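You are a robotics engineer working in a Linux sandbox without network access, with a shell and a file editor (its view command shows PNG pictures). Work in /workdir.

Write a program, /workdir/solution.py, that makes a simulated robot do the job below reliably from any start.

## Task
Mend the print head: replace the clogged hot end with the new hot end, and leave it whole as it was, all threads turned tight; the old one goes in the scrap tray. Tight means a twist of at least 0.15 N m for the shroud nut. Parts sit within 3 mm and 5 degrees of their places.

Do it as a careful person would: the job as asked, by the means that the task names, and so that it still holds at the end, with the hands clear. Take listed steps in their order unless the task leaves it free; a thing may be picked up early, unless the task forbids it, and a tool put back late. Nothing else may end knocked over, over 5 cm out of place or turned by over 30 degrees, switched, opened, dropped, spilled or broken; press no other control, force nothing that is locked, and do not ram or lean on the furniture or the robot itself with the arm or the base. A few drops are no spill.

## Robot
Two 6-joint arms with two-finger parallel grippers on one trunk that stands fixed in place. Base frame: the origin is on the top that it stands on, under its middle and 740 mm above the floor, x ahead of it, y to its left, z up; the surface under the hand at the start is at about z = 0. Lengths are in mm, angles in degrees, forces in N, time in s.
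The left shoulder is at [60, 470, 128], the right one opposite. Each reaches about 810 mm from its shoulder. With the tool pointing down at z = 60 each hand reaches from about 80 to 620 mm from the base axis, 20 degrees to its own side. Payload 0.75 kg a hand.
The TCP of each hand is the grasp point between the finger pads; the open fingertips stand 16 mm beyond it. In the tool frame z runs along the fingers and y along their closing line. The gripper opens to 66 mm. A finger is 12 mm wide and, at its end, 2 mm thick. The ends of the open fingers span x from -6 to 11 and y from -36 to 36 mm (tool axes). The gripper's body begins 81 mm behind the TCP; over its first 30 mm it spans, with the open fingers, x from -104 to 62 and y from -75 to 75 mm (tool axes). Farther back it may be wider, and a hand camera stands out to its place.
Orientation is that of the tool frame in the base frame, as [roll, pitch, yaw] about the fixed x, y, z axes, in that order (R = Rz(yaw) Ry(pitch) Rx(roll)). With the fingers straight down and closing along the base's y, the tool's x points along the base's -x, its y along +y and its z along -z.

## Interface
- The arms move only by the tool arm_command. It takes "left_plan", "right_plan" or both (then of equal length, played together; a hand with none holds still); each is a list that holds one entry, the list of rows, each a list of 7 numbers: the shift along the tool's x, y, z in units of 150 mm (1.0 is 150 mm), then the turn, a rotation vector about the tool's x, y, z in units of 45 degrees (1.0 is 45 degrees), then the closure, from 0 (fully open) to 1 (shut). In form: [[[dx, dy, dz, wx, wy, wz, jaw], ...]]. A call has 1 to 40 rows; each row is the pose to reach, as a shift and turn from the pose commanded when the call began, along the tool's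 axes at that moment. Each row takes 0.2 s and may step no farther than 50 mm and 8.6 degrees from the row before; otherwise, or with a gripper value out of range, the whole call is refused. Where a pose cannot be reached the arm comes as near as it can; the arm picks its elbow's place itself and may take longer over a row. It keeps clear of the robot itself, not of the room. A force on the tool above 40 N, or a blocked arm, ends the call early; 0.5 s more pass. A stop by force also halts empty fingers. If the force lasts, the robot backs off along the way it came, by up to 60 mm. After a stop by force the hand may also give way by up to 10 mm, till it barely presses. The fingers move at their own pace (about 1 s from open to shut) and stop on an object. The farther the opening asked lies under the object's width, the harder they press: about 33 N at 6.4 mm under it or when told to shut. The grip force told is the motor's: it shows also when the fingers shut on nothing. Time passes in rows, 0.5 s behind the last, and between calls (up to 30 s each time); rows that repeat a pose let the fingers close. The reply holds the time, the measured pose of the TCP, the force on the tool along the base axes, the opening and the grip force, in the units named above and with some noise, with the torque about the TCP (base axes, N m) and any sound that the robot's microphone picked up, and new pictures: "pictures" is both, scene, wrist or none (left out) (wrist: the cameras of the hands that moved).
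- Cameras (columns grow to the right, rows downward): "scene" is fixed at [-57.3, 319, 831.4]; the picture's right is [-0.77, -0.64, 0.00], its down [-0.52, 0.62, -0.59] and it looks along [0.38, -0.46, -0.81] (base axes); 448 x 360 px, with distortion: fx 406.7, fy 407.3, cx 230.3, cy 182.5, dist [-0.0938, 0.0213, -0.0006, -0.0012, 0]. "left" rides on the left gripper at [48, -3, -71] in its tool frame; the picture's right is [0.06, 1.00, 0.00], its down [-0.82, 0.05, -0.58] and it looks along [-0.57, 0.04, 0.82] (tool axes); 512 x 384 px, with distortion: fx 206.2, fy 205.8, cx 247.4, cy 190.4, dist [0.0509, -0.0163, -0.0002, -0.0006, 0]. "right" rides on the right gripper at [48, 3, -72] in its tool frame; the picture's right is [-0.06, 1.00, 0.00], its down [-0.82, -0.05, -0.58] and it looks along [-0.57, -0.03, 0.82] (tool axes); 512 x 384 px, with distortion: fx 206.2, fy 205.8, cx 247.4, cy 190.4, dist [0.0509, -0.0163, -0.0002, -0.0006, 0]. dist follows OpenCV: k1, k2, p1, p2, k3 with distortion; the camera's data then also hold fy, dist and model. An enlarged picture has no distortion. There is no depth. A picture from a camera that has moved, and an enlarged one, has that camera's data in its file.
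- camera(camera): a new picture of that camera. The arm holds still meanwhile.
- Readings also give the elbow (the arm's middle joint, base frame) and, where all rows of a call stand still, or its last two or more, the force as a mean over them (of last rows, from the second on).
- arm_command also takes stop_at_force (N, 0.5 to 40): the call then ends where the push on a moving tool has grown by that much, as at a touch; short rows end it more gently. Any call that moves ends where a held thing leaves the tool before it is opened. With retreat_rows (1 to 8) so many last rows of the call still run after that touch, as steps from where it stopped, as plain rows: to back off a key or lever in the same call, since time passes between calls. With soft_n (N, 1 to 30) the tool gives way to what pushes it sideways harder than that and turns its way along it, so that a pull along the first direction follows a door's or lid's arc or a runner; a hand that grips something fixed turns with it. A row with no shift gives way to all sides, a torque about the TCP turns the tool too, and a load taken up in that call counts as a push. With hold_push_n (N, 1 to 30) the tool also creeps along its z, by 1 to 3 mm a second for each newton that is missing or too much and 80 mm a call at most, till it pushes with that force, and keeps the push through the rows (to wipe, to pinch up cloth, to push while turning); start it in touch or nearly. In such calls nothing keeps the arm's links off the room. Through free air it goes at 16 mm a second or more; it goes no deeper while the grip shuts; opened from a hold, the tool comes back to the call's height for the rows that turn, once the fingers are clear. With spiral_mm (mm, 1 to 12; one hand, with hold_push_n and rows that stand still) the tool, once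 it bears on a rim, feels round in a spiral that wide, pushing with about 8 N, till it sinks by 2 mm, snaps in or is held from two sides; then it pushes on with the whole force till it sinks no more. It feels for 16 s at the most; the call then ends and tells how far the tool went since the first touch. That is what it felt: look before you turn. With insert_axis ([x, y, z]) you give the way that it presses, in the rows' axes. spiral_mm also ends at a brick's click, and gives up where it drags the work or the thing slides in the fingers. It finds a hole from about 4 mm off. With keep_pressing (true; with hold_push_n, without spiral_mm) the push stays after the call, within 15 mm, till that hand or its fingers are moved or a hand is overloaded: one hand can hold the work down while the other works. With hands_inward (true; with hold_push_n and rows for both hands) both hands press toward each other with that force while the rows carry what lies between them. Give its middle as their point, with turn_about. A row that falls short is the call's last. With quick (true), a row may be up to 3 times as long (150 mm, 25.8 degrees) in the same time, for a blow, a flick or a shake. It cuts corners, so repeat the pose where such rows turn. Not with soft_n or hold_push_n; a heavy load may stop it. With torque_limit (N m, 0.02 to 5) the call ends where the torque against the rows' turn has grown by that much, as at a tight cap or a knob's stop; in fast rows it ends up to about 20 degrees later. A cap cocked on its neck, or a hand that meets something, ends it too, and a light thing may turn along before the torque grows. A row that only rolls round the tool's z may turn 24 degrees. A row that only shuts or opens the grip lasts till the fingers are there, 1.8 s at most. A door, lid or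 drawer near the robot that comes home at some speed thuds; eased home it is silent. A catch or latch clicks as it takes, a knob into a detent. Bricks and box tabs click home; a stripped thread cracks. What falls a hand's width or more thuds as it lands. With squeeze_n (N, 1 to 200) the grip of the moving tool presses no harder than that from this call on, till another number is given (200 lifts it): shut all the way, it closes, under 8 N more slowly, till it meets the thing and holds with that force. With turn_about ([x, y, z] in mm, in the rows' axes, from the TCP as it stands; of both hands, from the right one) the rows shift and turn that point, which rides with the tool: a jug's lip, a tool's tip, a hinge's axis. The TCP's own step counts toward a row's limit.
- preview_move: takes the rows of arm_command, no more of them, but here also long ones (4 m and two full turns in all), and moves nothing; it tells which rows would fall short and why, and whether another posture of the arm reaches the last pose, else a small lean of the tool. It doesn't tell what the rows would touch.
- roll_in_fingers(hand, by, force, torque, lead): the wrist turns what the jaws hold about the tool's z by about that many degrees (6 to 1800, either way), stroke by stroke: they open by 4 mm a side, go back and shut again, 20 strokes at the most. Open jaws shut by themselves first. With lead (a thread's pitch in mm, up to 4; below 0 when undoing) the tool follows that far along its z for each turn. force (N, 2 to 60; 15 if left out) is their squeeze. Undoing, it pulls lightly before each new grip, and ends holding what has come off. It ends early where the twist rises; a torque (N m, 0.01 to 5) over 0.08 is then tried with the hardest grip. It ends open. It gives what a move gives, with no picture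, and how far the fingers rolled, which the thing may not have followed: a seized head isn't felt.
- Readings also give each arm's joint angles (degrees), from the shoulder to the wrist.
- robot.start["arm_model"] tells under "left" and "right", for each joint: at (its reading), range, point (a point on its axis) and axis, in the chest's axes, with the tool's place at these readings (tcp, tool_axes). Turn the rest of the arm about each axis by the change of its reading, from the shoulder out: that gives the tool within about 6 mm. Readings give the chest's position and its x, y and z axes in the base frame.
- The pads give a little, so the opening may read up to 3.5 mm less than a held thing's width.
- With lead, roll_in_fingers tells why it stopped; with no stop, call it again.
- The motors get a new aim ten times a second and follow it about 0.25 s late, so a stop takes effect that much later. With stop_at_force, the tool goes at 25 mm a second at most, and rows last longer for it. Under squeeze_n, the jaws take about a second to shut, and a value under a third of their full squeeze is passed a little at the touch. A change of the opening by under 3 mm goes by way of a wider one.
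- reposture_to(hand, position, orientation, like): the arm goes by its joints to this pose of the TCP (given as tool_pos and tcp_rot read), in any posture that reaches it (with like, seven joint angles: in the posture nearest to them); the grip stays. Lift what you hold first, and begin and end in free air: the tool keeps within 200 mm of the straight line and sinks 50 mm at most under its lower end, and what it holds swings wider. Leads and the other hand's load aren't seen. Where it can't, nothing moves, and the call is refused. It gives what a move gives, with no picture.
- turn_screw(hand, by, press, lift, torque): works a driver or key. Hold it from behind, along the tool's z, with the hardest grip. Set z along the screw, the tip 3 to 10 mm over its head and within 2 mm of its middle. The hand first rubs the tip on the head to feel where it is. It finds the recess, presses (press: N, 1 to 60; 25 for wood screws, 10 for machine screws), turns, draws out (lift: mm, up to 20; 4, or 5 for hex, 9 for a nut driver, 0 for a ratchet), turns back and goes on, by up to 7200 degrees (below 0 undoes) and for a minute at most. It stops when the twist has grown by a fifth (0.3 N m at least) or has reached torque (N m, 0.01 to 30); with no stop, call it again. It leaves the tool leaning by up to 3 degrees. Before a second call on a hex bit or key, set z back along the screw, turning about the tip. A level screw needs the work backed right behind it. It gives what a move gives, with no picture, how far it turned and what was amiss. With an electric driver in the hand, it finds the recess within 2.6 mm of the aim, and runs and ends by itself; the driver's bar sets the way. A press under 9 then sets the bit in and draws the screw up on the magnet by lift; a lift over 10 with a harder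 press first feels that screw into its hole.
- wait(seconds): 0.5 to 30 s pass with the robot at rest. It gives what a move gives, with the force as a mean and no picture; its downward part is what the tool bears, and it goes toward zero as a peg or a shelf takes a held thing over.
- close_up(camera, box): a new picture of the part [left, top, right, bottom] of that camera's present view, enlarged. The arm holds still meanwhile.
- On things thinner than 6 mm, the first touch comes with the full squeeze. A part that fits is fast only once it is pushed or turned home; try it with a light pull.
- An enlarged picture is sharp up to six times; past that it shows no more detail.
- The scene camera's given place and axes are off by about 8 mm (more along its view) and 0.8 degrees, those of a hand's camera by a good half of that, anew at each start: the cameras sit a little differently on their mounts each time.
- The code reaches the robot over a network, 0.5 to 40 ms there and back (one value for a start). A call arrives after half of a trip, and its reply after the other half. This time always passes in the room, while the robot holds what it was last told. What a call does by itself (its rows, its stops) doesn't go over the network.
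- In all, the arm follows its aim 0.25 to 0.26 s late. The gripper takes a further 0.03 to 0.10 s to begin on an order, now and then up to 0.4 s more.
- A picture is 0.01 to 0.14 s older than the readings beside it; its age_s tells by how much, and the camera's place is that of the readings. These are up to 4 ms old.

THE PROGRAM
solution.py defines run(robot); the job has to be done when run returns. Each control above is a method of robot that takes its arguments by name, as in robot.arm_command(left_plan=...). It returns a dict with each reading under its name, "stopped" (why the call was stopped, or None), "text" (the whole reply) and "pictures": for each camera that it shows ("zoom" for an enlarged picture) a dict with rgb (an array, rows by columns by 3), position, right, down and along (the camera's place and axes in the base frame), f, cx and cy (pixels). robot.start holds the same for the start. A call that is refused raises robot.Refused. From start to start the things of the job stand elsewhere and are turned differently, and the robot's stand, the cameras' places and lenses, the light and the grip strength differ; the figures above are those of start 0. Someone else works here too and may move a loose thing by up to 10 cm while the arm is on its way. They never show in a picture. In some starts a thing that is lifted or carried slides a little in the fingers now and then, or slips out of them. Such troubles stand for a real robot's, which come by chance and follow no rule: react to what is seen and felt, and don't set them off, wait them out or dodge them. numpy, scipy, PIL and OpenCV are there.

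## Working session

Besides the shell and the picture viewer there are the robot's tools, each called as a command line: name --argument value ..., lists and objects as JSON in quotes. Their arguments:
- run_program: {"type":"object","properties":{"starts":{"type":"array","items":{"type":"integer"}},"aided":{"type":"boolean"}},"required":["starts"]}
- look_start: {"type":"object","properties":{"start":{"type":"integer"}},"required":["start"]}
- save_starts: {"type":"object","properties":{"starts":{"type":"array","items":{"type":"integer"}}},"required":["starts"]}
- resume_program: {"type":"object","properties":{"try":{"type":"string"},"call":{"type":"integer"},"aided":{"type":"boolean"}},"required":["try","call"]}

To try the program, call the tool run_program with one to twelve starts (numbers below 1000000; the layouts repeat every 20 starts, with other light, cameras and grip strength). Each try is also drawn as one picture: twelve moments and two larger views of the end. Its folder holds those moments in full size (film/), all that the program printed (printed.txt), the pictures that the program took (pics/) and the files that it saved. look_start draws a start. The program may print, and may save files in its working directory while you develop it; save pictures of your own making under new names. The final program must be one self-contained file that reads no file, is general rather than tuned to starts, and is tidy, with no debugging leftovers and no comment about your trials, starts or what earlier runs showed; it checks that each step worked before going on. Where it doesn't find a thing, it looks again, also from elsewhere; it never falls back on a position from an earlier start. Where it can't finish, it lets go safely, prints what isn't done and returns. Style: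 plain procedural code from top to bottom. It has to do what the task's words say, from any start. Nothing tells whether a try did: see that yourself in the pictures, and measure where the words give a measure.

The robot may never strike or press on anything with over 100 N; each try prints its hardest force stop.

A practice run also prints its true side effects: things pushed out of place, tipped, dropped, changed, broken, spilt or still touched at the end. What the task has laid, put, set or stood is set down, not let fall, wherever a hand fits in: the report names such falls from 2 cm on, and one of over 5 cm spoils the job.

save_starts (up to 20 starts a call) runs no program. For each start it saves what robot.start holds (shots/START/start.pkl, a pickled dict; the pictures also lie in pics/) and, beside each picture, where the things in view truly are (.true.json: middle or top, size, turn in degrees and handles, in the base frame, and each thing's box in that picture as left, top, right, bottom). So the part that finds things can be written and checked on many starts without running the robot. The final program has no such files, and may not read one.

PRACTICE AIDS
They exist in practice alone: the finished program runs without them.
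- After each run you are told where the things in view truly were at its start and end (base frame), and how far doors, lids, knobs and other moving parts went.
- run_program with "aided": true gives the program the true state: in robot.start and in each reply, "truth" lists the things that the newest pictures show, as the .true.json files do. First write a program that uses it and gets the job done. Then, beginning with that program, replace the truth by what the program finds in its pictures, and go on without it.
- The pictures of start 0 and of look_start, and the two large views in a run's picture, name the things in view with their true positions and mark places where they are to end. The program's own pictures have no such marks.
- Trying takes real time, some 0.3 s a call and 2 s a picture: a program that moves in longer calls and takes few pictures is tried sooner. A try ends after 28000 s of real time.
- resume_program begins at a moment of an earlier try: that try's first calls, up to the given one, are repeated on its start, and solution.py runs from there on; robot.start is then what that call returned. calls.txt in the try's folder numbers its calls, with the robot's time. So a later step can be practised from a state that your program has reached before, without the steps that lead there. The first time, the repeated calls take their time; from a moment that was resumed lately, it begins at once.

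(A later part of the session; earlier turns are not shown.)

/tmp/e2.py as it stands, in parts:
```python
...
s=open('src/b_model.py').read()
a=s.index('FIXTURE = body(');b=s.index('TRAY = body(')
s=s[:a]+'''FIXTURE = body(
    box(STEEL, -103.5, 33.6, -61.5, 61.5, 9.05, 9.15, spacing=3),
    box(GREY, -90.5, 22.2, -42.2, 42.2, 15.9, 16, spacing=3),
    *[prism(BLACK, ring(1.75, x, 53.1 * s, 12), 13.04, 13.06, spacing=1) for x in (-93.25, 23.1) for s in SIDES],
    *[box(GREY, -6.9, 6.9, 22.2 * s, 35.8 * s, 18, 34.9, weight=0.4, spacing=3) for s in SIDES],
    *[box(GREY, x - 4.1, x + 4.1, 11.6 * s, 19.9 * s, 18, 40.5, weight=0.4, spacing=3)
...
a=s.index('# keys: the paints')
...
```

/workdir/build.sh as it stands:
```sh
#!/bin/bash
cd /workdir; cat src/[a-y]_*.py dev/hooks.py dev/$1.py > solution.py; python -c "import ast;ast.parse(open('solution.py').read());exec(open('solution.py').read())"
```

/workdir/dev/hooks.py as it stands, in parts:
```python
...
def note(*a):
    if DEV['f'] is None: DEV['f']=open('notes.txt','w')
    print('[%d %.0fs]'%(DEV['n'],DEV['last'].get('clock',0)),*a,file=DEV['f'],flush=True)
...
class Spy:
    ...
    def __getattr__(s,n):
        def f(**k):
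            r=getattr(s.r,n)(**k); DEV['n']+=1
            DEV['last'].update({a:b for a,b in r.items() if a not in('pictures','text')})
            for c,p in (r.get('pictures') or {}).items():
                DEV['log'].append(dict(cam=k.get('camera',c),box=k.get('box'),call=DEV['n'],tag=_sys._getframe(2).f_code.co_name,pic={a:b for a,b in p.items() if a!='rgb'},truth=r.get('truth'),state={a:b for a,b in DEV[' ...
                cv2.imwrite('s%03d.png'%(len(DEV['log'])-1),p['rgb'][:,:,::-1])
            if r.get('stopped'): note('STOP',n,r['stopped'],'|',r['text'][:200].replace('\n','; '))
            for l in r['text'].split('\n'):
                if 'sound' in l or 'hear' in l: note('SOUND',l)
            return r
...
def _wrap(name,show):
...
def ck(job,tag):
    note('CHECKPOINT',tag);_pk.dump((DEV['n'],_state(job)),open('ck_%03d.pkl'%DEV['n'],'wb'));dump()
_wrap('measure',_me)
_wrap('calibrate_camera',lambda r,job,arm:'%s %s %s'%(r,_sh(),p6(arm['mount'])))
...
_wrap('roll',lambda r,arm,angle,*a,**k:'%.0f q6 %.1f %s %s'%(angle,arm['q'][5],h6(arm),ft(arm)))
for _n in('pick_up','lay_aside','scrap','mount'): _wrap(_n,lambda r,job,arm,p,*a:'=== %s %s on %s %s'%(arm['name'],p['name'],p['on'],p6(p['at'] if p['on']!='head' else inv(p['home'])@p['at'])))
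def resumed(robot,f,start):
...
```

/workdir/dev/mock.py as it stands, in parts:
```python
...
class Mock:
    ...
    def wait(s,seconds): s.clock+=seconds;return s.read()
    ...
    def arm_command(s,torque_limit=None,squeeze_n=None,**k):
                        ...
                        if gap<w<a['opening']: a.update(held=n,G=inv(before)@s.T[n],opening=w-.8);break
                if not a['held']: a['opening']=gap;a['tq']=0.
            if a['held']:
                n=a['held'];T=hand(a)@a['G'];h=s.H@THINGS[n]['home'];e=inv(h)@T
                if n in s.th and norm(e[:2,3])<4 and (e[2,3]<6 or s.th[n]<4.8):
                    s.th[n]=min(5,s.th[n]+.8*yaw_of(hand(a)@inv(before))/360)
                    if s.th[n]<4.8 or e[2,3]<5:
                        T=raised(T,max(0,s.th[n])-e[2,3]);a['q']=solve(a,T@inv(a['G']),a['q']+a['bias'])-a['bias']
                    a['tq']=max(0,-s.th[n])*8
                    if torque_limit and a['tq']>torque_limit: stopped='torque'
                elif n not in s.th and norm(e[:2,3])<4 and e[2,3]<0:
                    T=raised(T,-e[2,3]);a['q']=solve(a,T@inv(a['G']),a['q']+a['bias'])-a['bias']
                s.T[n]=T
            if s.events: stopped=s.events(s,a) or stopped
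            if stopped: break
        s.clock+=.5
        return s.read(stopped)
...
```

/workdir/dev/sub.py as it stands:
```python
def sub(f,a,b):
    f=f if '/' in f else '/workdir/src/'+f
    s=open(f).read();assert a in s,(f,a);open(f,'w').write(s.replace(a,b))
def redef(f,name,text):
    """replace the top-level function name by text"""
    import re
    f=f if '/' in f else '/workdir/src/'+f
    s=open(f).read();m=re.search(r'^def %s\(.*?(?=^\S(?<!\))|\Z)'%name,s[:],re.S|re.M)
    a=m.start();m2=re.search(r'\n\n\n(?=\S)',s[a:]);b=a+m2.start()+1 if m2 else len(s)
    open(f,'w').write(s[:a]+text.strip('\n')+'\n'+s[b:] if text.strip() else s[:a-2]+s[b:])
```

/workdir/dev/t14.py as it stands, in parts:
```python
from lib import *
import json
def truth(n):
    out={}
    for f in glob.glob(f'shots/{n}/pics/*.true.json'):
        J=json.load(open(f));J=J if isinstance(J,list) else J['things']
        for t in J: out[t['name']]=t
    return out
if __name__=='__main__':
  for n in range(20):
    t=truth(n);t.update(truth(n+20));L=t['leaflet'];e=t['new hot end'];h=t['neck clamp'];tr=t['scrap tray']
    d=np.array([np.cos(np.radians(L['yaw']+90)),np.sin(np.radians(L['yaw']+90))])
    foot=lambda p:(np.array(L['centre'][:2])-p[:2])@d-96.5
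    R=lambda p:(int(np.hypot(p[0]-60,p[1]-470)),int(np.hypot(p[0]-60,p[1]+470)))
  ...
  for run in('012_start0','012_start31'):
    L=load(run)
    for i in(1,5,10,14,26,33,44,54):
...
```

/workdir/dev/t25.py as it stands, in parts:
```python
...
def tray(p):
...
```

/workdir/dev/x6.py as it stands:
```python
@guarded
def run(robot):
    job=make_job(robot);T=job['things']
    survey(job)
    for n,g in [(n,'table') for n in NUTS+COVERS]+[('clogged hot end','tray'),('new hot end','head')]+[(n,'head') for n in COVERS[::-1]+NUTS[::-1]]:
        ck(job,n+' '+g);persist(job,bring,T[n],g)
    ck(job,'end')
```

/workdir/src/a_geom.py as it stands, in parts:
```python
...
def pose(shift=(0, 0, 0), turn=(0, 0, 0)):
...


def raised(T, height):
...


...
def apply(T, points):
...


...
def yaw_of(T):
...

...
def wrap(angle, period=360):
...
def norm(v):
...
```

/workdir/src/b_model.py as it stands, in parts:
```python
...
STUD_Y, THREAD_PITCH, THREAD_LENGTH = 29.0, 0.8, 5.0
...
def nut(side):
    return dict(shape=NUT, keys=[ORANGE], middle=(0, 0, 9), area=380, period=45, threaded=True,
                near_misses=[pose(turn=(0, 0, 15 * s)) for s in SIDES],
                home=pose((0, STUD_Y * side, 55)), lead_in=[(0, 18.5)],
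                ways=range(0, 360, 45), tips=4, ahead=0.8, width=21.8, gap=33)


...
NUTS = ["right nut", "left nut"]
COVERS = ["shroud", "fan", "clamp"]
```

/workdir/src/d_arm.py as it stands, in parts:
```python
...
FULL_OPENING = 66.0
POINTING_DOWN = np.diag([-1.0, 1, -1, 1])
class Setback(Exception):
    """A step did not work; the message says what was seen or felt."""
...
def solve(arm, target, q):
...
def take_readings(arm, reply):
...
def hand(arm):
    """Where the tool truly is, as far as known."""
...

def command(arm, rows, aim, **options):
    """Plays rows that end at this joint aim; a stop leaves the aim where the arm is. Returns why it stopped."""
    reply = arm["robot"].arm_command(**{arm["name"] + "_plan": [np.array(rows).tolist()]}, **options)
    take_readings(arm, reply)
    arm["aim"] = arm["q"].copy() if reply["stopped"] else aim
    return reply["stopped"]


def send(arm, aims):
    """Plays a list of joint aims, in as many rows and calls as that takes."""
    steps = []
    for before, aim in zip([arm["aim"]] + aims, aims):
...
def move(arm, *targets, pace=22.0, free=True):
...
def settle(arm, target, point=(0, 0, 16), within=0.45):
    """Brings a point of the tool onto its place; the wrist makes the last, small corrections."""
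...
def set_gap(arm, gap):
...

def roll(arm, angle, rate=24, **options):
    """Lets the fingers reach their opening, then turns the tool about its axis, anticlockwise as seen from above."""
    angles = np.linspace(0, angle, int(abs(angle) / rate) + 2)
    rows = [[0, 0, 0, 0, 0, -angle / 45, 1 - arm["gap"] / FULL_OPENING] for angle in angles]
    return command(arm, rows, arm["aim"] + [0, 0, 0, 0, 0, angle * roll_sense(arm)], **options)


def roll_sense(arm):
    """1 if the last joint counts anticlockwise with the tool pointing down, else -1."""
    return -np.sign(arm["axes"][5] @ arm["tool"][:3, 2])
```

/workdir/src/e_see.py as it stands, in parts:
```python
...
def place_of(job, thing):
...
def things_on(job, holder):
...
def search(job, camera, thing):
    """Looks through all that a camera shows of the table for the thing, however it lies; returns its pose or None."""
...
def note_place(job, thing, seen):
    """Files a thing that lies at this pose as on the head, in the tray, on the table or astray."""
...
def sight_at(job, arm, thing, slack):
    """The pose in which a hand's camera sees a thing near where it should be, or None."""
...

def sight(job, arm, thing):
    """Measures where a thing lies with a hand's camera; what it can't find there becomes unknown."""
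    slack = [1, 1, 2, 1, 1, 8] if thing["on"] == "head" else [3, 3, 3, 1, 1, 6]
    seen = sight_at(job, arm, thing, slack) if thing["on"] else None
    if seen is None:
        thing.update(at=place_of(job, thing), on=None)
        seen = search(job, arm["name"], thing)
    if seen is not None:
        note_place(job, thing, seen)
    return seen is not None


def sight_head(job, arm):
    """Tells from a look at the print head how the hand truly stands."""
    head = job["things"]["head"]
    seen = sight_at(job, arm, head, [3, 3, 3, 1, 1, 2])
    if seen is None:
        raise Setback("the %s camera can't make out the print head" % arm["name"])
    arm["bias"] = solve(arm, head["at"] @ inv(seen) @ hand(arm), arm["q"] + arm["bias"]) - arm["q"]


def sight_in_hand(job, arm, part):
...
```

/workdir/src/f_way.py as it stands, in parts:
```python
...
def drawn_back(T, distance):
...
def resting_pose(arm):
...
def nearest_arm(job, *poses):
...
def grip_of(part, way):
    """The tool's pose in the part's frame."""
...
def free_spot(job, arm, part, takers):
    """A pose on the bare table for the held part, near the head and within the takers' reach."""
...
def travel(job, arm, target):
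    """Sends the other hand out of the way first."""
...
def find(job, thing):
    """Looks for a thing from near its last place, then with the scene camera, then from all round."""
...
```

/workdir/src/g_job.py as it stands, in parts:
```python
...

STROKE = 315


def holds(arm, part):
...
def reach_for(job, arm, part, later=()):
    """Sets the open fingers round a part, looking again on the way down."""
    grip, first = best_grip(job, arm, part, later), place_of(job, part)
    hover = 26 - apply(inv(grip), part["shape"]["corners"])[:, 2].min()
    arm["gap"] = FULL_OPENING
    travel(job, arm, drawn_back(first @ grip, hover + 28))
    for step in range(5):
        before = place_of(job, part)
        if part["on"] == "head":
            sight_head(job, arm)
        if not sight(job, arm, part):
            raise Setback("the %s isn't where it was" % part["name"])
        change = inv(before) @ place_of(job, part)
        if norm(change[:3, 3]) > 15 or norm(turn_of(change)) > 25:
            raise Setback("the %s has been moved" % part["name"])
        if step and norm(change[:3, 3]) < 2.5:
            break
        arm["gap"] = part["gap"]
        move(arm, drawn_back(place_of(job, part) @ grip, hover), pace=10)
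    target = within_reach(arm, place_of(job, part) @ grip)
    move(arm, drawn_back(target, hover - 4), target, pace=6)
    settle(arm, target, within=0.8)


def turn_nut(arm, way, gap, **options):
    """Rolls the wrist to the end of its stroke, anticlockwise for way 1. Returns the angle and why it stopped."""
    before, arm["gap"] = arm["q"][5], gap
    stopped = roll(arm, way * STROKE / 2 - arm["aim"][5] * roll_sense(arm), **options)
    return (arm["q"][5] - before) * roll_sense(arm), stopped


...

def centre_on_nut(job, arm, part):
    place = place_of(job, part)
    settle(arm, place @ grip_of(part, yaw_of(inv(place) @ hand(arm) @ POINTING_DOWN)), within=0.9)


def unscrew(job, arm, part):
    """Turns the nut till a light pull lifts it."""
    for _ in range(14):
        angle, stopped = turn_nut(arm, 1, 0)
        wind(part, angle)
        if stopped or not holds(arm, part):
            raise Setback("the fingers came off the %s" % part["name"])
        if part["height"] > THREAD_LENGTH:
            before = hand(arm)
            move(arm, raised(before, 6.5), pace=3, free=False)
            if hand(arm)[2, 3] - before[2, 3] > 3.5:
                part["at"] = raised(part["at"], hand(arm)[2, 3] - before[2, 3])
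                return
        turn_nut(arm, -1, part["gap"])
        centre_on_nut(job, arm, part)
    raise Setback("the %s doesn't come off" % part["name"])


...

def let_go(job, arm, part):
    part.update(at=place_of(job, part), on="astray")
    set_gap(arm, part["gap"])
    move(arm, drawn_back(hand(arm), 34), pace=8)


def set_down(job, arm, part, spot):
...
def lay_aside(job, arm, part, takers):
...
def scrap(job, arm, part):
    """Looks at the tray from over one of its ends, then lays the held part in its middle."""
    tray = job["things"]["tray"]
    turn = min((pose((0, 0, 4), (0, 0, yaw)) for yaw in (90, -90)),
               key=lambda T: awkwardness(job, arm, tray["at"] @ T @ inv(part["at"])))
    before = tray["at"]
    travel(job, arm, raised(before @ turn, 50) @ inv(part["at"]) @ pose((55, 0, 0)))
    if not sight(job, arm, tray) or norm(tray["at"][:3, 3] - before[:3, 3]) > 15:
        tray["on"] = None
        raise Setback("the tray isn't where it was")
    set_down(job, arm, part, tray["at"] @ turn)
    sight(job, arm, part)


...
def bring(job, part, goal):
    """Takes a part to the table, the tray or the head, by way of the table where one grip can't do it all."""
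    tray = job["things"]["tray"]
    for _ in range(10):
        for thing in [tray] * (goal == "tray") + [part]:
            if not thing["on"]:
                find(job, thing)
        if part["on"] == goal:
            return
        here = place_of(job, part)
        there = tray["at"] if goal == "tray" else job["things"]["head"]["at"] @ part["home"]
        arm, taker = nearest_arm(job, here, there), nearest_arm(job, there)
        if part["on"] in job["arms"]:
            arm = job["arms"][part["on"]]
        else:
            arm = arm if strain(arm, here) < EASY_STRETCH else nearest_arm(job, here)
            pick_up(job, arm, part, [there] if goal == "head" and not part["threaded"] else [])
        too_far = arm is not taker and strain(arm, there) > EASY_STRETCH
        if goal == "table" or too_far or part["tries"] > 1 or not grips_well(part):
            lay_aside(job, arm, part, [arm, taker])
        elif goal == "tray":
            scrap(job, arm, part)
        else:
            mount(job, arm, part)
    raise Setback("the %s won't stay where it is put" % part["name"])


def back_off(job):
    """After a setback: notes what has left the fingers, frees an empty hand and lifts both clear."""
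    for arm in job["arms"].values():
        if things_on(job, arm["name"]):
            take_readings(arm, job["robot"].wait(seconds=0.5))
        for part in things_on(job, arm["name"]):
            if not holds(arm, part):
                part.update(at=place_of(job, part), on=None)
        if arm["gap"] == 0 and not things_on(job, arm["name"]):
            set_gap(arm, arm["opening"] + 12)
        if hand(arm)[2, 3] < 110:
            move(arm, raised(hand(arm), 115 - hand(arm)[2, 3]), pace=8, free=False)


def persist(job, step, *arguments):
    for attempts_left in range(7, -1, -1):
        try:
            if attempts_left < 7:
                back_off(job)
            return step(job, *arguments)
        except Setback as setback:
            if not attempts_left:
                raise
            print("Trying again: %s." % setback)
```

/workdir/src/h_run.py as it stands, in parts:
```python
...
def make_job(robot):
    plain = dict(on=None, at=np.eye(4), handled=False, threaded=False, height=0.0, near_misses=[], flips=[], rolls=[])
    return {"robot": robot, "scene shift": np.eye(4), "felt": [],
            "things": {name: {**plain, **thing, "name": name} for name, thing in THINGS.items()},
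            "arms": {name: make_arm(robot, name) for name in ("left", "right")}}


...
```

run_program --starts '[0]' --aided true

```text
start 0: the program ran to its end; ended at 47 s after 22 calls; force stops 0; side effects: none; picture: runs/018_start0/film.png
truly, at the start (base frame, mm): new hot end middle [399.0, -24.0, 11.0], turned 178.0 degrees; neck clamp middle [307.0, 60.0, 43.0], turned -90.0 degrees; cooling fan middle [279.0, 60.0, 46.0], turned -90.0 degrees; fan shroud middle [282.0, 60.0, 46.0], turned -90.0 degrees; shroud nut middle [307.0, 89.0, 62.0], turned -90.0 degrees; shroud nut middle [307.0, 31.0, 62.0], turned -90.0 degrees; clogged hot end middle [275.0, 60.0, 29.0], turned -90.0 degrees; scrap top [252.0, -220.0, 4.0], turned -117.0 degrees; scrap tray middle [252.0, -220.0, 12.0], turned -117.0 degrees; leaflet middle [566.0, 5.0, 133.0], turned -94.0 degrees
truly, at the end (base frame, mm): new hot end middle [399.0, -24.0, 11.0], turned 178.0 degrees; neck clamp middle [307.0, 60.0, 43.0], turned -90.0 degrees; cooling fan middle [279.0, 60.0, 46.0], turned -90.0 degrees; fan shroud middle [282.0, 60.0, 46.0], turned -90.0 degrees; shroud nut middle [307.0, 89.0, 62.0], turned -90.0 degrees; shroud nut middle [307.0, 31.0, 62.0], turned -90.0 degrees; clogged hot end middle [275.0, 60.0, 29.0], turned -90.0 degrees; scrap tray middle [252.0, -220.0, 12.0], turned -117.0 degrees; leaflet middle [566.0, 5.0, 133.0], turned -94.0 degrees
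truly, parts that move: press handle slides from 0 (shut) to 42 (open) mm: -0 at the start, -0 to -0 on the way, -0 at the end
```

```bash
cd /workdir; cut -c1-700 runs/018_start0/notes.txt | sed 's/| clock.*//' | head -150
```

```text
[1 4s] EXTRA ["left joints allow a turn about the tool's z of: [200.0, -140.0]", ("left joints allow a turn about the tool's z of", [200.0, -140.0])]
[1 4s] move l [209.4 370.9 202.2] [-0.9 -1.  -0.2] err [-0.6  0.9  2.2] 
[2 6s] EXTRA ["right joints allow a turn about the tool's z of: [120.0, -230.0]", ("right joints allow a turn about the tool's z of", [120.0, -230.0])]
[2 6s] move r [ 250.1 -201.3  203.5] [ 0.8 -0.5  0.1] err [ 0.1 -1.3  3.5] 
[3 8s] EXTRA ["right joints allow a turn about the tool's z of: [10.0, -330.0]", ("right joints allow a turn about the tool's z of", [10.0, -330.0])]
[3 8s] roll -103 q6 157.2 [ 249.  -201.2  203.5] [   0.8    0.2 -102.4] F[0.0, -0.6, -0.7] T[0.05, -0.04, -0.01] op 66.0 ff 0.1
[4 9s] EXTRA ["right joints allow a turn about the tool's z of: [0.0, -350.0]", ("right joints allow a turn about the tool's z of", [0.0, -350.0])]
[4 9s] roll -20 q6 175.0 [ 249.  -200.8  203.5] [   0.9    0.4 -120.1] F[-1.3, -0.1, -0.7] T[0.1, -0.09, -0.01] op 66.0 ff 0.1
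[4 9s] [ 54.85  -5.58 101.42   0.04  83.84 177.5 ] [ 54.94  -6.07 101.67  -0.02  83.55 175.  ]
[5 11s] EXTRA ["right joints allow a turn about the tool's z of: [100.0, -250.0]", ("right joints allow a turn about the tool's z of", [100.0, -250.0])]
[5 11s] roll 100 q6 75.5 [ 249.5 -201.   203.3] [  0.9  -0.4 -20.8] F[0.2, -0.5, 0.1] T[0.03, -0.06, -0.02] op 66.0 ff 0.0
[5 11s] [ 54.85  -5.58 101.42   0.04  83.84  77.5 ] [ 54.8   -6.11 101.75   0.08  83.44  75.55]
[6 12s] EXTRA ['right hand out of reach, approached as far as the arm can: row 6 (row 6: joint 6 at its end (1 is at the shoulder); short by 2.0 mm and 8.0 degrees)', "right joints allow a turn about the tool's z of: [0.0, -350.0]", ('right hand out of reach, approached as far as the arm can', 'row 6 (row 6: joint 6 at its end (1 is at the shoulder); short by 2.0 mm and 8.0 degrees)'), ("right joints allow a turn about the tool's z of", [0.0, -350.0])]
[6 12s] roll -130 q6 174.7 [ 251.2 -202.7  203.4] [   0.6    0.9 -120.7] F[0.3, 0.3, 0.7] T[-0.12, -0.01, 0.03] op 66.0 ff 0.1
[6 12s] [ 54.85  -5.58 101.42   0.04  83.84 207.5 ] [ 54.13  -6.09 101.72   0.48  83.57 174.73]
[7 14s] EXTRA ["right joints allow a turn about the tool's z of: [100.0, -250.0]", ("right joints allow a turn about the tool's z of", [100.0, -250.0])]
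[7 14s] roll 100 q6 75.5 [ 251.5 -202.8  203.3] [  0.8  -0.1 -21.4] F[0.6, 0.7, 0.9] T[-0.1, 0.03, -0.03] op 66.0 ff 0.0
[7 14s] [ 54.85  -5.58 101.42   0.04  83.84 107.5 ] [ 54.18  -6.05 101.69   0.35  83.62  75.5 ]
[8 15s] sync .1
right_joint angles: [54.5, -5.6, 0.0, 101.8, 0.3, 83.6, 107.1]
right_elbow: [76.9, -444.9, 432.0]
chest position: [-0.0, -0.0, 127.9]
chest axes: [[1.0, 0.0, 0.0], [0.0, 1.0, 0.0], [0.0, 0.0, 1.0]] [ 0.34 -0.03 -0.27 -0.26  0.18  0.47]
[9 18s] EXTRA ["right joints allow a turn about the tool's z of: [130.0, -210.0]", ("right joints allow a turn about the tool's z of", [130.0, -210.0])]
[9 18s] move r [ 349.5 -201.   193.4] [-1.   0.9  0. ] err [-0.5 -1.  -6.6] 
[10 21s] EXTRA ["right joints allow a turn about the tool's z of: [150.0, -190.0]", ("right joints allow a turn about the tool's z of", [150.0, -190.0])]
[10 21s] move r [ 399.9 -349.4  195.6] [-0.2  0.9 -0.1] err [-0.1  0.6 -4.4] 
[11 24s] EXTRA ["right joints allow a turn about the tool's z of: [170.0, -170.0]", ("right joints allow a turn about the tool's z of", [170.0, -170.0])]
[11 24s] move r [ 600.6 -452.1  185.5] [-0.1  0.1  0. ] err [  0.6  -2.1 -14.5] 
[12 25s] EXTRA ['right hand out of reach, approached as far as the arm can: row 1 (row 1: the arm is stretched; short by 12.0 mm and 0.0 degrees)', "right joints allow a turn about the tool's z of: [170.0, -170.0]", ('right hand out of reach, approached as far as the arm can', 'row 1 (row 1: the arm is stretched; short by 12.0 mm and 0.0 degrees)'), ("right joints allow a turn about the tool's z of", [170.0, -170.0])]
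[12 25s] [ 606.7 -451.6  193.2] [-0.1 -0.7 -0. ]
[13 27s] EXTRA ["right joints allow a turn about the tool's z of: [170.0, -170.0]", ("right joints allow a turn about the tool's z of", [170.0, -170.0])]
[13 27s] [ 471.9 -450.   190.2] [-0.1 -1.3 -0. ]
[14 29s] sync 0.2
right_joint angles: [2.3, 42.9, 0.0, 29.7, -0.1, 106.0, 2.3]
right_elbow: [308.1, -459.8, 307.1]
chest position: [-0.0, -0.0, 127.9]
chest axes: [[1.0, 0.0, 0.0], [0.0, 1.0, 0.0], [0.0, 0.0, 1.0]] [-0.19 -0.45 -0.82  0.17 -0.08 -0.24]
[15 33s] EXTRA ["right joints allow a turn about the tool's z of: [130.0, -210.0]", ("right joints allow a turn about the tool's z of", [130.0, -210.0])]
[15 33s] move r [ 347.1 -200.1  195.1] [-0.1  0.3 -0.1] err [-2.9 -0.1 -4.9] 
[16 35s] EXTRA ["right joints allow a turn about the tool's z of: [130.0, -210.0]", ("right joints allow a turn about the tool's z of", [130.0, -210.0])]
[16 35s] move r [ 300.7 -249.1  199.4] [ 0.   0.2 -0.1] err [ 0.7  0.9 -0.6] 
[17 38s] EXTRA ["right joints allow a turn about the tool's z of: [100.0, -240.0]", ("right joints allow a turn about the tool's z of", [100.0, -240.0])]
[17 38s] move r [ 197.7 -101.4  117.5] [-0.4 -0.   0.1] err [-2.3 -1.4 -2.5] 
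[18 40s] EXTRA ["right joints allow a turn about the tool's z of: [90.0, -250.0]", ("right joints allow a turn about the tool's z of", [90.0, -250.0])]
[18 40s] move r [ 149.1 -100.   120.1] [ 0.2 -0.   0. ] err [-0.9 -0.   0.1] 
[19 41s] EXTRA ["right joints allow a turn about the tool's z of: [90.0, -250.0]", ("right joints allow a turn about the tool's z of", [90.0, -250.0])]
[19 41s] move r [120.5 -98.8 119.9] [ 0.  -0.1  0. ] err [ 0.5  1.2 -0.1] 
[20 43s] EXTRA ["right joints allow a turn about the tool's z of: [90.0, -260.0]", ("right joints allow a turn about the tool's z of", [90.0, -260.0])]
[20 43s] move r [ 89.3 -99.3 120.6] [ 0.1 -0.1  0.1] err [-0.7  0.7  0.6] 
[21 44s] EXTRA ["right joints allow a turn about the tool's z of: [80.0, -260.0]", ("right joints allow a turn about the tool's z of", [80.0, -260.0])]
[21 44s] move r [ 60.3 -99.6 120.5] [ 0.   0.1 -0.2] err [0.3 0.4 0.5] 
[22 47s] EXTRA ["right joints allow a turn about the tool's z of: [100.0, -240.0]", ("right joints allow a turn about the tool's z of", [100.0, -240.0])]
[22 47s] move r [ 199.4 -102.7  116.8] [-0.4  0.2  0. ] err [-0.6 -2.7 -3.2] 
```

```bash
cd /workdir/dev; python - <<'E'
from sub import *
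redef('d_arm.py','command','''
def command(arm, rows, aim, **options):
    """Plays rows that end at this joint aim; a stop leaves the aim where the arm is. Returns why it stopped."""
    reply = arm["robot"].arm_command(**{arm["name"] + "_plan": [np.array(rows).tolist()]}, **options)
    take_readings(arm, reply)
    if "out of reach" in reply["text"] and not reply["stopped"]:
        arm["aim"] = arm["q"] + arm["sag"]
        return "the %s arm fell short" % arm["name"]
    arm["aim"] = arm["q"].copy() if reply["stopped"] else aim
    return reply["stopped"]
''')
redef('d_arm.py','roll','''
def roll(arm, angle, rate=24, **options):
    """Lets the fingers reach their opening, then turns the tool about its axis, anticlockwise as seen from above.

    Returns whether the torque ended the turn.
    """
    angles = np.linspace(0, angle, int(abs(angle) / rate) + 2)
    rows = [[0, 0, 0, 0, 0, -angle / 45, 1 - arm["gap"] / FULL_OPENING] for angle in angles]
    stopped = command(arm, rows, arm["aim"] + [0, 0, 0, 0, 0, angle * roll_sense(arm)], **options)
    if stopped and "torque" not in stopped:
        raise Setback(stopped)
    return bool(stopped)
''')
open('/workdir/src/d_arm.py','a').write('''

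def room_to_roll(arm, way):
    """How far the wrist can still roll, anticlockwise for way 1 and clockwise for -1."""
    return arm["limits"][5, 1] - 10 - way * arm["aim"][5] * roll_sense(arm)
''')
redef('e_see.py','sight','''
def sight(job, arm, thing):
    """Measures where a thing lies with a hand's camera; what it can't find there becomes unknown."""
    seen = sight_at(job, arm, thing, [3, 3, 3, 1, 1, 8]) if thing["on"] else None
    if seen is None:
        thing.update(at=place_of(job, thing), on=None)
        seen = search(job, arm["name"], thing)
    if seen is None:
        return False
    thing.update(at=seen, on="astray")
    from_hand = inv(hand(arm)) @ seen
    if "home" in thing and norm(seen[:3, 3] - apply(job["things"]["head"]["at"], thing["home"][:3, 3])) < 25:
        sight_head(job, arm)
    note_place(job, thing, hand(arm) @ from_hand)
    return True
''')
redef('e_see.py','sight_head','''
def sight_head(job, arm):
    """Tells from a look at the print head how the hand truly stands."""
    head = job["things"]["head"]
    seen = sight_at(job, arm, head, [3, 3, 3, 1, 1, 2])
    if seen is not None:
        arm["bias"] = solve(arm, head["at"] @ inv(seen) @ hand(arm), arm["q"] + arm["bias"]) - arm["q"]
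    return seen is not None
''')
sub('g_job.py','''        if part["on"] == "head":
            sight_head(job, arm)
''','')
sub('g_job.py','STROKE = 315\n','SNUG, TIGHT, FIRM = 0.1, 0.15, 0.25  # twists in N m\nWRIST_FRICTION = 0.04\n')
redef('g_job.py','wind','')
redef('g_job.py','turn_nut','''
def turn_nut(arm, part, angle, **options):
    """Grips and turns a nut, keeping count of how far up its thread it is. Returns whether the torque ended the turn."""
    before, arm["gap"] = arm["q"][5], 0
    stopped = roll(arm, angle, **options)
    angle = (arm["q"][5] - before) * roll_sense(arm)
    part["height"] = np.clip(part["height"], 0, THREAD_LENGTH) + THREAD_PITCH * angle / 360
    height = np.clip(part["height"], 0, THREAD_LENGTH)
    part["at"] = raised(part["home"], height) @ pose(turn=(0, 0, yaw_of(part["at"]) + angle))
    if not holds(arm, part):
        raise Setback("the fingers came off the %s" % part["name"])
    return stopped
''')
redef('g_job.py','centre_on_nut','''
def roll_back(job, arm, part, way):
    """Opens the fingers, rolls them to the farthest pair of the nut's hollows and centres them there."""
    place, room = place_of(job, part), room_to_roll(arm, way)
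    yaw = yaw_of(inv(place) @ hand(arm) @ POINTING_DOWN)
    angle = way * (room - (room + way * (yaw - part["ways"][0])) % part["period"])
    set_gap(arm, part["gap"])
    settle(arm, place @ grip_of(part, yaw), within=2)
    roll(arm, angle)
    settle(arm, place @ grip_of(part, yaw + angle), within=0.9)
''')
redef('g_job.py','unscrew','''
def unscrew(job, arm, part):
    """Turns the nut till a light pull lifts it."""
    for _ in range(14):
        turn_nut(arm, part, room_to_roll(arm, 1))
        if part["height"] > THREAD_LENGTH:
            before = hand(arm)
            move(arm, raised(before, 6.5), pace=3, free=False)
            if hand(arm)[2, 3] - before[2, 3] > 3.5:
                part["at"] = raised(part["at"], hand(arm)[2, 3] - before[2, 3])
                return
        roll_back(job, arm, part, -1)
    raise Setback("the %s doesn't come off" % part["name"])
''')
sub('g_job.py','''        sight_head(job, arm)
        move(arm, home''','''        if not sight_head(job, arm):
            raise Setback("the print head can't be made out past the %s" % part["name"])
        move(arm, home''')
sub('g_job.py','''    let_go(job, arm, part)
    sight_head(job, arm)
    sight(job, arm, part)
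''','''    let_go(job, arm, part)
''')
sub('g_job.py','''    move(arm, drawn_back(hand(arm), 34), pace=8)
''','''    move(arm, drawn_back(hand(arm), 34), pace=8)
    sight(job, arm, part)
''')
sub('g_job.py','''    set_down(job, arm, part, tray["at"] @ turn)
    sight(job, arm, part)
''','''    set_down(job, arm, part, tray["at"] @ turn)
''')
redef('g_job.py','lay_aside','')
sub('g_job.py','lay_aside(job, arm, part, [arm, taker])','set_down(job, arm, part, free_spot(job, arm, part, [arm, taker]))')
sub('g_job.py','''def back_off(job):''','''def twist_held(arm):
    twists = []
    for _ in range(4):
        take_readings(arm, arm["robot"].wait(seconds=0.5))
        twists.append(abs(arm["twist"]))
    return np.mean(twists) - WRIST_FRICTION


def tighten(job, arm, part):
    """Twists a nut in short, slow strokes till it is seen to stand still under a twist that counts as tight."""
    for _ in range(9):
        before = part["at"]
        twist = FIRM if turn_nut(arm, part, -20, rate=1.2, torque_limit=FIRM) else twist_held(arm)
        set_gap(arm, part["gap"])
        if not sight(job, arm, part) or part["on"] != "head":
            return False
        if twist > TIGHT and abs(wrap(yaw_of(inv(before) @ part["at"]), part["period"])) < 4:
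            return True
        roll_back(job, arm, part, 1)
    return False


def screw_down(job, part):
    """Puts a nut on its stud, runs it down and tightens it; one that doesn't go down is taken off again."""
    bring(job, part, "head")
    arm = nearest_arm(job, place_of(job, part))
    reach_for(job, arm, part)
    for _ in range(13):
        if part["on"] != "head":
            break
        snug = turn_nut(arm, part, -room_to_roll(arm, -1), torque_limit=SNUG)
        roll_back(job, arm, part, 1)
        if snug and sight(job, arm, part) and part["on"] == "head":
            part["height"] = part["at"][2, 3] - part["home"][2, 3]
            if part["height"] < 1.5 and tighten(job, arm, part):
                move(arm, drawn_back(hand(arm), 34), pace=8)
                return
    if part["on"] == "head" and sight(job, arm, part) and part["at"][2, 3] - part["home"][2, 3] > 1.5:
        bring(job, part, "table")
    raise Setback("the %s doesn't come tight" % part["name"])


def back_off(job):''')
sub('g_job.py','except Setback as setback:','except (Setback, job["robot"].Refused) as setback:')
sub('b_model.py','ways=range(0, 360, 45)','ways=np.arange(22.5, 360, 45)')
sub('b_model.py','width=21.8','width=21.3')
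open('/workdir/src/h_run.py','a').write('''

def check_tray(job):
    for name in ("tray", "clogged hot end"):
        find(job, job["things"][name])
    bring(job, job["things"]["clogged hot end"], "tray")


def withdraw(job):
    """Lays down whatever is still held and takes both hands away."""
    for arm in job["arms"].values():
        for part in things_on(job, arm["name"]):
            set_down(job, arm, part, free_spot(job, arm, part, [arm]))
    travel(job, job["arms"]["left"], resting_pose(job["arms"]["left"]))


def run(robot):
    job = make_job(robot)
    things = job["things"]
    steps = [("find the print head, the tray and the new hot end", survey)]
    steps += [("take off the " + name, bring, things[name], "table") for name in NUTS + COVERS]
    steps += [("put the clogged hot end in the tray", bring, things["clogged hot end"], "tray")]
    steps += [("fit the " + name, bring, things[name], "head") for name in ["new hot end"] + COVERS[::-1]]
    steps += [("tighten the " + name, screw_down, things[name]) for name in NUTS[::-1]]
    steps += [("check the tray", check_tray)]
    while steps and persist(job, *steps[0][1:]):
        steps.pop(0)
    undone = [step[0] for step in steps] + ([] if persist(job, withdraw) else ["take the hands away"])
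    print("Not done: %s." % "; ".join(undone) if undone else "The print head is mended.")
''')
redef('g_job.py','persist','''
def persist(job, step, *arguments):
    """Tries a step till it works, backing off after each setback. Returns whether it did."""
    for _ in range(8):
        try:
            if job["upset"]:
                back_off(job)
                job["upset"] = False
            step(job, *arguments)
            return True
        except (Setback, job["robot"].Refused) as setback:
            print("Setback: %s." % setback)
            job["upset"] = True
    return False
''')
sub('h_run.py','"felt": [],','"felt": [], "upset": False,')
sub('/workdir/dev/hooks.py',"'pick_up','lay_aside','scrap','mount'","'pick_up','set_down','mount','tighten'")
sub('/workdir/dev/hooks.py',"_wrap('measure',_me)","""_persist=persist
def persist(job,step,*a):
    ck(job,step.__name__+' '+' '.join(x if isinstance(x,str) else x['name'] for x in a));r=_persist(job,step,*a);note('STEP',r);return r
def print(*a,_p=print): _p(*a);note('PRINT',*a)
_wrap('measure',_me)
_wrap('twist_held',lambda r,arm:r)""")
sub('/workdir/dev/hooks.py',"note('STOP',n,r['stopped'],'|',r['text'][:200].replace('\\n','; '))","note('STOP',n,r['stopped'][:110])")
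sub('/workdir/dev/mock.py',"a['tq']=max(0,-s.th[n])*8","a['tq']=max(0,.3-s.th[n])*.55+(s.th[n]<0)*.2\n                    if s.th[n]<0: T=T@pose(turn=(0,0,-s.th[n]*450));s.th[n]=0;a['G']=inv(hand(a))@T")
E
echo "run=guarded(run)" > x6.py
cd ..; ./build.sh x6; cd dev; (time python mock.py 0) 2>&1 | tail -20 & (time python mock.py 18) 2>&1 | tail -20; wait
```

```text
    ~~~~~^^^^^^^^^^^^^^^^^^^^^^^^^^^^^^^^^^^^^^^^^^^^^^^^^^^^^^^^^^^^^^^^^^^^^^^^^^^^^^^^
TypeError: print() got an unexpected keyword argument 'file'

During handling of the above exception, another exception occurred:

Traceback (most recent call last):
  File "/workdir/dev/mock.py", line 88, in <module>
    m=Mock(n,ev);src=open('solution.py').read();d=f'/tmp/mock{n}';os.system(f'rm -rf {d};mkdir {d}');os.chdir(d);ns={};exec(compile(src,'/workdir/solution.py','exec'),ns);ns['run'](m)
                                                                                                                                                                           ~~~~~~~~~^^^
  File "/workdir/solution.py", line 1421, in run
    except Exception: note(_tb.format_exc()); print(_tb.format_exc()[-200:])
                      ~~~~^^^^^^^^^^^^^^^^^^
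  File "/workdir/solution.py", line 1399, in note
    print('[%d %.0fs]'%(DEV['n'],DEV['last'].get('clock',0)),*a,file=DEV['f'],flush=True)
    ~~~~~^^^^^^^^^^^^^^^^^^^^^^^^^^^^^^^^^^^^^^^^^^^^^^^^^^^^^^^^^^^^^^^^^^^^^^^^^^^^^^^^
TypeError: print() got an unexpected keyword argument 'file'

real	0m0.739s
user	0m0.665s
sys	0m0.057s
    ~~~~~^^^^^^^^^^^^^^^^^^^^^^^^^^^^^^^^^^^^^^^^^^^^^^^^^^^^^^^^^^^^^^^^^^^^^^^^^^^^^^^^
TypeError: print() got an unexpected keyword argument 'file'

During handling of the above exception, another exception occurred:

Traceback (most recent call last):
  File "/workdir/dev/mock.py", line 88, in <module>
    m=Mock(n,ev);src=open('solution.py').read();d=f'/tmp/mock{n}';os.system(f'rm -rf {d};mkdir {d}');os.chdir(d);ns={};exec(compile(src,'/workdir/solution.py','exec'),ns);ns['run'](m)
                                                                                                                                                                           ~~~~~~~~~^^^
  File "/workdir/solution.py", line 1421, in run
    except Exception: note(_tb.format_exc()); print(_tb.format_exc()[-200:])
                      ~~~~^^^^^^^^^^^^^^^^^^
  File "/workdir/solution.py", line 1399, in note
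    print('[%d %.0fs]'%(DEV['n'],DEV['last'].get('clock',0)),*a,file=DEV['f'],flush=True)
    ~~~~~^^^^^^^^^^^^^^^^^^^^^^^^^^^^^^^^^^^^^^^^^^^^^^^^^^^^^^^^^^^^^^^^^^^^^^^^^^^^^^^^
TypeError: print() got an unexpected keyword argument 'file'

real	0m0.758s
user	0m0.676s
sys	0m0.067s
```

```bash
cd /workdir/dev; python - <<'E'
from sub import *
sub('/workdir/dev/hooks.py',"def print(*a,_p=print): _p(*a);note('PRINT',*a)","def print(*a,_p=print,**k): _p(*a,**k);k or note('PRINT',*a)")
E
cd ..; ./build.sh x6; cd dev; (time python mock.py 0) 2>&1 | tail -20 & (time python mock.py 18) 2>&1 | tail -20; wait
```

```text
The print head is mended.
mock 0 t 781 calls 334 {'left nut': 0.0, 'right nut': 0.0, 'shroud': 0.0, 'fan': 0.0, 'clamp': 0.0, 'clogged hot end': 281.4, 'new hot end': 0.0} in tray [-0.2 -0.1  3.9] {'left nut': 0, 'right nut': 0}

real	1m21.944s
user	1m18.103s
sys	0m2.853s
The print head is mended.
mock 18 t 721 calls 304 {'left nut': 0.0, 'right nut': 0.0, 'shroud': 0.0, 'fan': 0.0, 'clamp': 0.0, 'clogged hot end': 188.8, 'new hot end': 0.0} in tray [0.02 0.07 3.9 ] {'left nut': 0, 'right nut': 0}

real	1m22.831s
user	1m16.488s
sys	0m4.109s
```

```bash
cd /workdir; cp -r src old/src_019; cat > dev/sum.sh <<'E'
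#!/bin/bash
for d in /workdir/runs/$1_*; do echo "== $d"; grep -h "PRINT\|STOP\|SOUND\|Traceback\|Error\| mount \| lower \| tighten \|twist_held" $d/notes.txt | grep -v "torque grew" | cut -c1-${2:-150}; done
E
chmod +x dev/sum.sh
```

```text
(no output)
```

run_program --starts '[0,5,18,11]' --aided true

```text
start 0: the program ran to its end; ended at 1051 s after 558 calls; force stops 0; side effects: none; picture: runs/019_start0/film.png
truly, at the start (base frame, mm): new hot end middle [399.0, -24.0, 11.0], turned 178.0 degrees; neck clamp middle [307.0, 60.0, 43.0], turned -90.0 degrees; cooling fan middle [279.0, 60.0, 46.0], turned -90.0 degrees; fan shroud middle [282.0, 60.0, 46.0], turned -90.0 degrees; shroud nut middle [307.0, 89.0, 62.0], turned -90.0 degrees; shroud nut middle [307.0, 31.0, 62.0], turned -90.0 degrees; clogged hot end middle [275.0, 60.0, 29.0], turned -90.0 degrees; scrap top [252.0, -220.0, 4.0], turned -117.0 degrees; scrap tray middle [252.0, -220.0, 12.0], turned -117.0 degrees; leaflet middle [566.0, 5.0, 133.0], turned -94.0 degrees
truly, at the end (base frame, mm): new hot end middle [275.0, 60.0, 29.0], turned -90.0 degrees; neck clamp middle [307.0, 60.0, 43.0], turned -90.0 degrees; cooling fan middle [279.0, 60.0, 46.0], turned -90.0 degrees; fan shroud middle [282.0, 59.0, 46.0], turned -90.0 degrees; shroud nut middle [307.0, 89.0, 62.0], turned -179.0 degrees; shroud nut middle [307.0, 31.0, 62.0], turned 36.0 degrees; clogged hot end middle [250.0, -217.0, 15.0], turned -117.0 degrees; scrap top [253.0, -220.0, 4.0], turned -117.0 degrees; scrap tray middle [253.0, -220.0, 12.0], turned -117.0 degrees
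The print head is mended.

start 5: the program ran to its end; ended at 1018 s after 537 calls; force stops 0; side effects: none; picture: runs/019_start5/film.png
truly, at the start (base frame, mm): new hot end middle [195.0, -86.0, 11.0], turned -82.0 degrees; neck clamp middle [207.0, 60.0, 43.0], turned -90.0 degrees; cooling fan middle [179.0, 60.0, 46.0], turned -90.0 degrees; fan shroud middle [182.0, 60.0, 46.0], turned -90.0 degrees; shroud nut middle [207.0, 89.0, 62.0], turned -90.0 degrees; shroud nut middle [207.0, 31.0, 62.0], turned -90.0 degrees; clogged hot end middle [175.0, 60.0, 29.0], turned -90.0 degrees; scrap top [30.0, -167.0, 4.0], turned 147.0 degrees; leaflet middle [400.0, 5.0, 133.0], turned -94.0 degrees; scrap tray middle [30.0, -167.0, 12.0], turned 147.0 degrees
truly, at the end (base frame, mm): new hot end middle [175.0, 60.0, 29.0], turned -90.0 degrees; neck clamp middle [207.0, 60.0, 43.0], turned -90.0 degrees; cooling fan middle [179.0, 60.0, 46.0], turned -90.0 degrees; fan shroud middle [183.0, 60.0, 46.0], turned -90.0 degrees; shroud nut middle [207.0, 89.0, 62.0], turned -139.0 degrees; shroud nut middle [207.0, 31.0, 62.0], turned 33.0 degrees; clogged hot end middle [27.0, -170.0, 15.0], turned -33.0 degrees; scrap top [30.0, -165.0, 4.0], turned 147.0 degrees; scrap tray middle [30.0, -165.0, 12.0], turned 147.0 degrees; leaflet middle [400.0, 5.0, 133.0], turned -94.0 degrees
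Setback: the clamp has been moved.
Setback: the clamp has been moved.
The print head is mended.

start 18: the program ran to its end; ended at 1207 s after 662 calls; force stops 0; side effects: none; picture: runs/019_start18/film.png
truly, at the start (base frame, mm): new hot end middle [48.0, -104.0, 11.0], turned 173.0 degrees; neck clamp middle [257.0, 10.0, 43.0], turned -90.0 degrees; cooling fan middle [229.0, 10.0, 46.0], turned -90.0 degrees; fan shroud middle [232.0, 10.0, 46.0], turned -90.0 degrees; shroud nut middle [257.0, 39.0, 62.0], turned -90.0 degrees; shroud nut middle [257.0, -19.0, 62.0], turned -90.0 degrees; clogged hot end middle [225.0, 10.0, 29.0], turned -90.0 degrees; scrap top [310.0, -160.0, 4.0], turned -33.0 degrees; scrap tray middle [310.0, -160.0, 12.0], turned -33.0 degrees; leaflet middle [547.0, 0.0, 133.0], turned -90.0 degrees
truly, at the end (base frame, mm): new hot end middle [225.0, 10.0, 29.0], turned -90.0 degrees; neck clamp middle [257.0, 10.0, 43.0], turned -90.0 degrees; cooling fan middle [229.0, 10.0, 46.0], turned -90.0 degrees; fan shroud middle [233.0, 10.0, 46.0], turned -90.0 degrees; shroud nut middle [257.0, 39.0, 62.0], turned 25.0 degrees; shroud nut middle [257.0, -19.0, 62.0], turned 28.0 degrees; clogged hot end middle [313.0, -156.0, 15.0], turned 146.0 degrees; scrap top [314.0, -162.0, 4.0], turned -35.0 degrees; scrap tray middle [314.0, -162.0, 12.0], turned -35.0 degrees
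Setback: stopped in row 16 (right hand): the held thing left the tool; the commanded pose is now the measured one.
The print head is mended.

start 11: the program ran to its end; ended at 1068 s after 561 calls; force stops 0; side effects: none; picture: runs/019_start11/film.png
truly, at the start (base frame, mm): new hot end middle [381.0, -15.0, 11.0], turned -19.0 degrees; neck clamp middle [307.0, 60.0, 43.0], turned -90.0 degrees; cooling fan middle [279.0, 60.0, 46.0], turned -90.0 degrees; fan shroud middle [282.0, 60.0, 46.0], turned -90.0 degrees; shroud nut middle [307.0, 89.0, 62.0], turned -90.0 degrees; shroud nut middle [307.0, 31.0, 62.0], turned -90.0 degrees; clogged hot end middle [275.0, 60.0, 29.0], turned -90.0 degrees; scrap top [356.0, -286.0, 4.0], turned -103.0 degrees; leaflet middle [527.0, 73.0, 133.0], turned -92.0 degrees; scrap tray middle [356.0, -286.0, 12.0], turned -103.0 degrees
truly, at the end (base frame, mm): new hot end middle [275.0, 60.0, 29.0], turned -90.0 degrees; neck clamp middle [307.0, 60.0, 43.0], turned -90.0 degrees; cooling fan middle [279.0, 60.0, 46.0], turned -90.0 degrees; fan shroud middle [283.0, 60.0, 46.0], turned -90.0 degrees; shroud nut middle [307.0, 89.0, 62.0], turned -166.0 degrees; shroud nut middle [307.0, 31.0, 62.0], turned 129.0 degrees; clogged hot end middle [352.0, -282.0, 15.0], turned -103.0 degrees; scrap top [357.0, -286.0, 4.0], turned -103.0 degrees; scrap tray middle [357.0, -286.0, 12.0], turned -103.0 degrees; leaflet middle [527.0, 73.0, 133.0], turned -92.0 degrees
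Setback: the new hot end has been moved.
The print head is mended.
```

```bash
cd /workdir; dev/sum.sh 019
```

```text
== /workdir/runs/019_start0
[268 537s] lower new hot end 0.4
[272 540s] mount === left new hot end on head [-0.  -0.1  0.1] [-0.  -0.1  0.2]
[296 585s] lower clamp 0.3
[300 589s] mount === left clamp on head [ 0.4  0.1 -0.3] [-0.3  0.3  0.1]
[329 632s] lower fan -0.0
[333 636s] mount === left fan on head [-0.1  0.1  0.1] [-0.1  0.2 -0.1]
[352 669s] lower shroud 0.4
[356 673s] mount === left shroud on head [ 0.5 -0.8 -0.1] [-0.  -0.9  0.5]
[382 713s] lower left nut 0.3
[386 716s] mount === left left nut on head [0.9 0.3 5.7] [  0.1  -0.  -49.3]
[436 817s] twist_held 0.11249999999999999
[445 826s] tighten === left left nut on head [ 0.3 -0.1  0.2] [  0.2   0.1 -89.3]
[473 870s] lower right nut -0.2
[477 874s] mount === left right nut on head [-0.1  0.2  4.7] [  0.7  -0.2 170.9]
[532 980s] twist_held 0.0925
[548 1000s] tighten === left right nut on head [ 0.1 -0.1  0.4] [  0.2   0.  125.4]
[558 1051s] PRINT The print head is mended.
== /workdir/runs/019_start11
[246 505s] PRINT Setback: the new hot end has been moved.
[276 561s] lower new hot end -0.2
[280 565s] mount === left new hot end on head [-0.3 -0.2 -0.1] [-0.   0.1  0. ]
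[307 614s] lower clamp 0.1
[311 618s] mount === left clamp on head [ 0.3 -0.1 -0. ] [ 0.2 -0.2 -0. ]
[334 652s] lower fan -0.0
[338 655s] mount === left fan on head [ 0.  -0.4  0.4] [0.1 0.  0.1]
[363 697s] lower shroud 0.4
[367 700s] mount === left shroud on head [ 0.8 -0.2  0.2] [ 0.  -1.1  0.2]
[388 733s] lower left nut 0.8
[392 736s] mount === left left nut on head [ 0.3 -0.3  6.2] [  0.1  -0.1 -48.5]
[450 848s] twist_held 0.07499999999999998
[465 868s] tighten === left left nut on head [ 0.2 -0.   0.4] [  0.5   0.1 -76. ]
[490 907s] lower right nut -0.0
[494 910s] mount === left right nut on head [ 0.  -0.2  5.7] [  0.   -0.4 171.1]
[541 1007s] twist_held 0.1275
[551 1019s] tighten === left right nut on head [ 0.  -0.1  0.5] [  -0.1    0.  -140.8]
[561 1068s] PRINT The print head is mended.
== /workdir/runs/019_start18
[192 399s] STOP arm_command stopped in row 16 (right hand): the held thing left the tool; the commanded pose is now the measured one
[192 399s] PRINT Setback: stopped in row 16 (right hand): the held thing left the tool; the commanded pose is now the measured one.
[245 502s] lower new hot end -0.1
[249 505s] mount === right new hot end on head [ 0.2  0.4 -0.2] [ 0.2  0.2 -0.2]
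[279 563s] lower clamp 0.2
[283 566s] mount === left clamp on head [ 0.3  0.5 -1.8] [ 0.1 -0.  -0.2]
[310 604s] lower fan -0.2
[314 607s] mount === left fan on head [-0.5 -0.5  0. ] [-0.   0.4 -0.1]
[339 648s] lower shroud 0.4
[343 652s] mount === left shroud on head [ 0.5 -0.2 -0. ] [-0.1 -1.2  0.1]
[364 684s] lower left nut 0.8
[368 687s] mount === left left nut on head [ 0.3 -0.7  6.3] [ -0.3  -0.3 158.9]
[421 792s] twist_held 0.0225
[431 805s] twist_held 0.095
[443 820s] tighten === left left nut on head [-0.4  0.   1.1] [ -0.3  -0.5 115. ]
[468 862s] lower right nut -0.6
[472 865s] mount === right right nut on head [-0.3 -0.1  5.2] [ -0.2  -0.5 160.9]
[534 978s] twist_held 0.0575
[560 1019s] twist_held 0.15
[571 1036s] twist_held 0.10750000000000001
[583 1056s] twist_held 0.1325
[598 1078s] twist_held 0.1225
[613 1101s] twist_held 0.0925
[624 1119s] twist_held 0.1175
[636 1138s] twist_held 0.12
[642 1143s] tighten === right right nut on head [ 0.1 -0.2  0.9] [ -0.3  -0.2 118.1]
[652 1154s] tighten === right right nut on head [ 0.  -0.2  0.9] [ -0.5  -0.3 117.7]
[662 1206s] PRINT The print head is mended.
== /workdir/runs/019_start5
[245 483s] lower new hot end 0.1
[249 486s] mount === right new hot end on head [ 0.5 -0.1  0.2] [ 0.1 -0.4 -0.2]
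[256 503s] PRINT Setback: the clamp has been moved.
[262 514s] PRINT Setback: the clamp has been moved.
[287 564s] lower clamp 0.5
[291 566s] mount === left clamp on head [-0.7  0.1 -1.4] [ 0.6 -0.  -0.4]
[314 606s] lower fan 0.1
[318 609s] mount === left fan on head [ 0.1 -0.  -0.1] [-0.2  0.1 -0. ]
[343 653s] lower shroud 0.9
[347 656s] mount === left shroud on head [ 0.9  0.2 -0.1] [ 0.5 -0.7  0.3]
[368 690s] lower left nut 0.3
[372 693s] mount === left left nut on head [0.6 0.5 5.5] [  0.2   0.2 -21.6]
[425 794s] tighten === left left nut on head [0.5 0.1 0. ] [ -0.1   0.1 -49.1]
[450 832s] lower right nut -1.1
[454 835s] mount === left right nut on head [ 0.3 -0.1  4.9] [  0.3  -0.3 155.1]
[507 937s] twist_held 0.10999999999999999
[525 962s] tighten === left right nut on head [ 0.4  0.1 -0.3] [  0.3  -0.1 122.7]
[537 1018s] PRINT The print head is mended.
```

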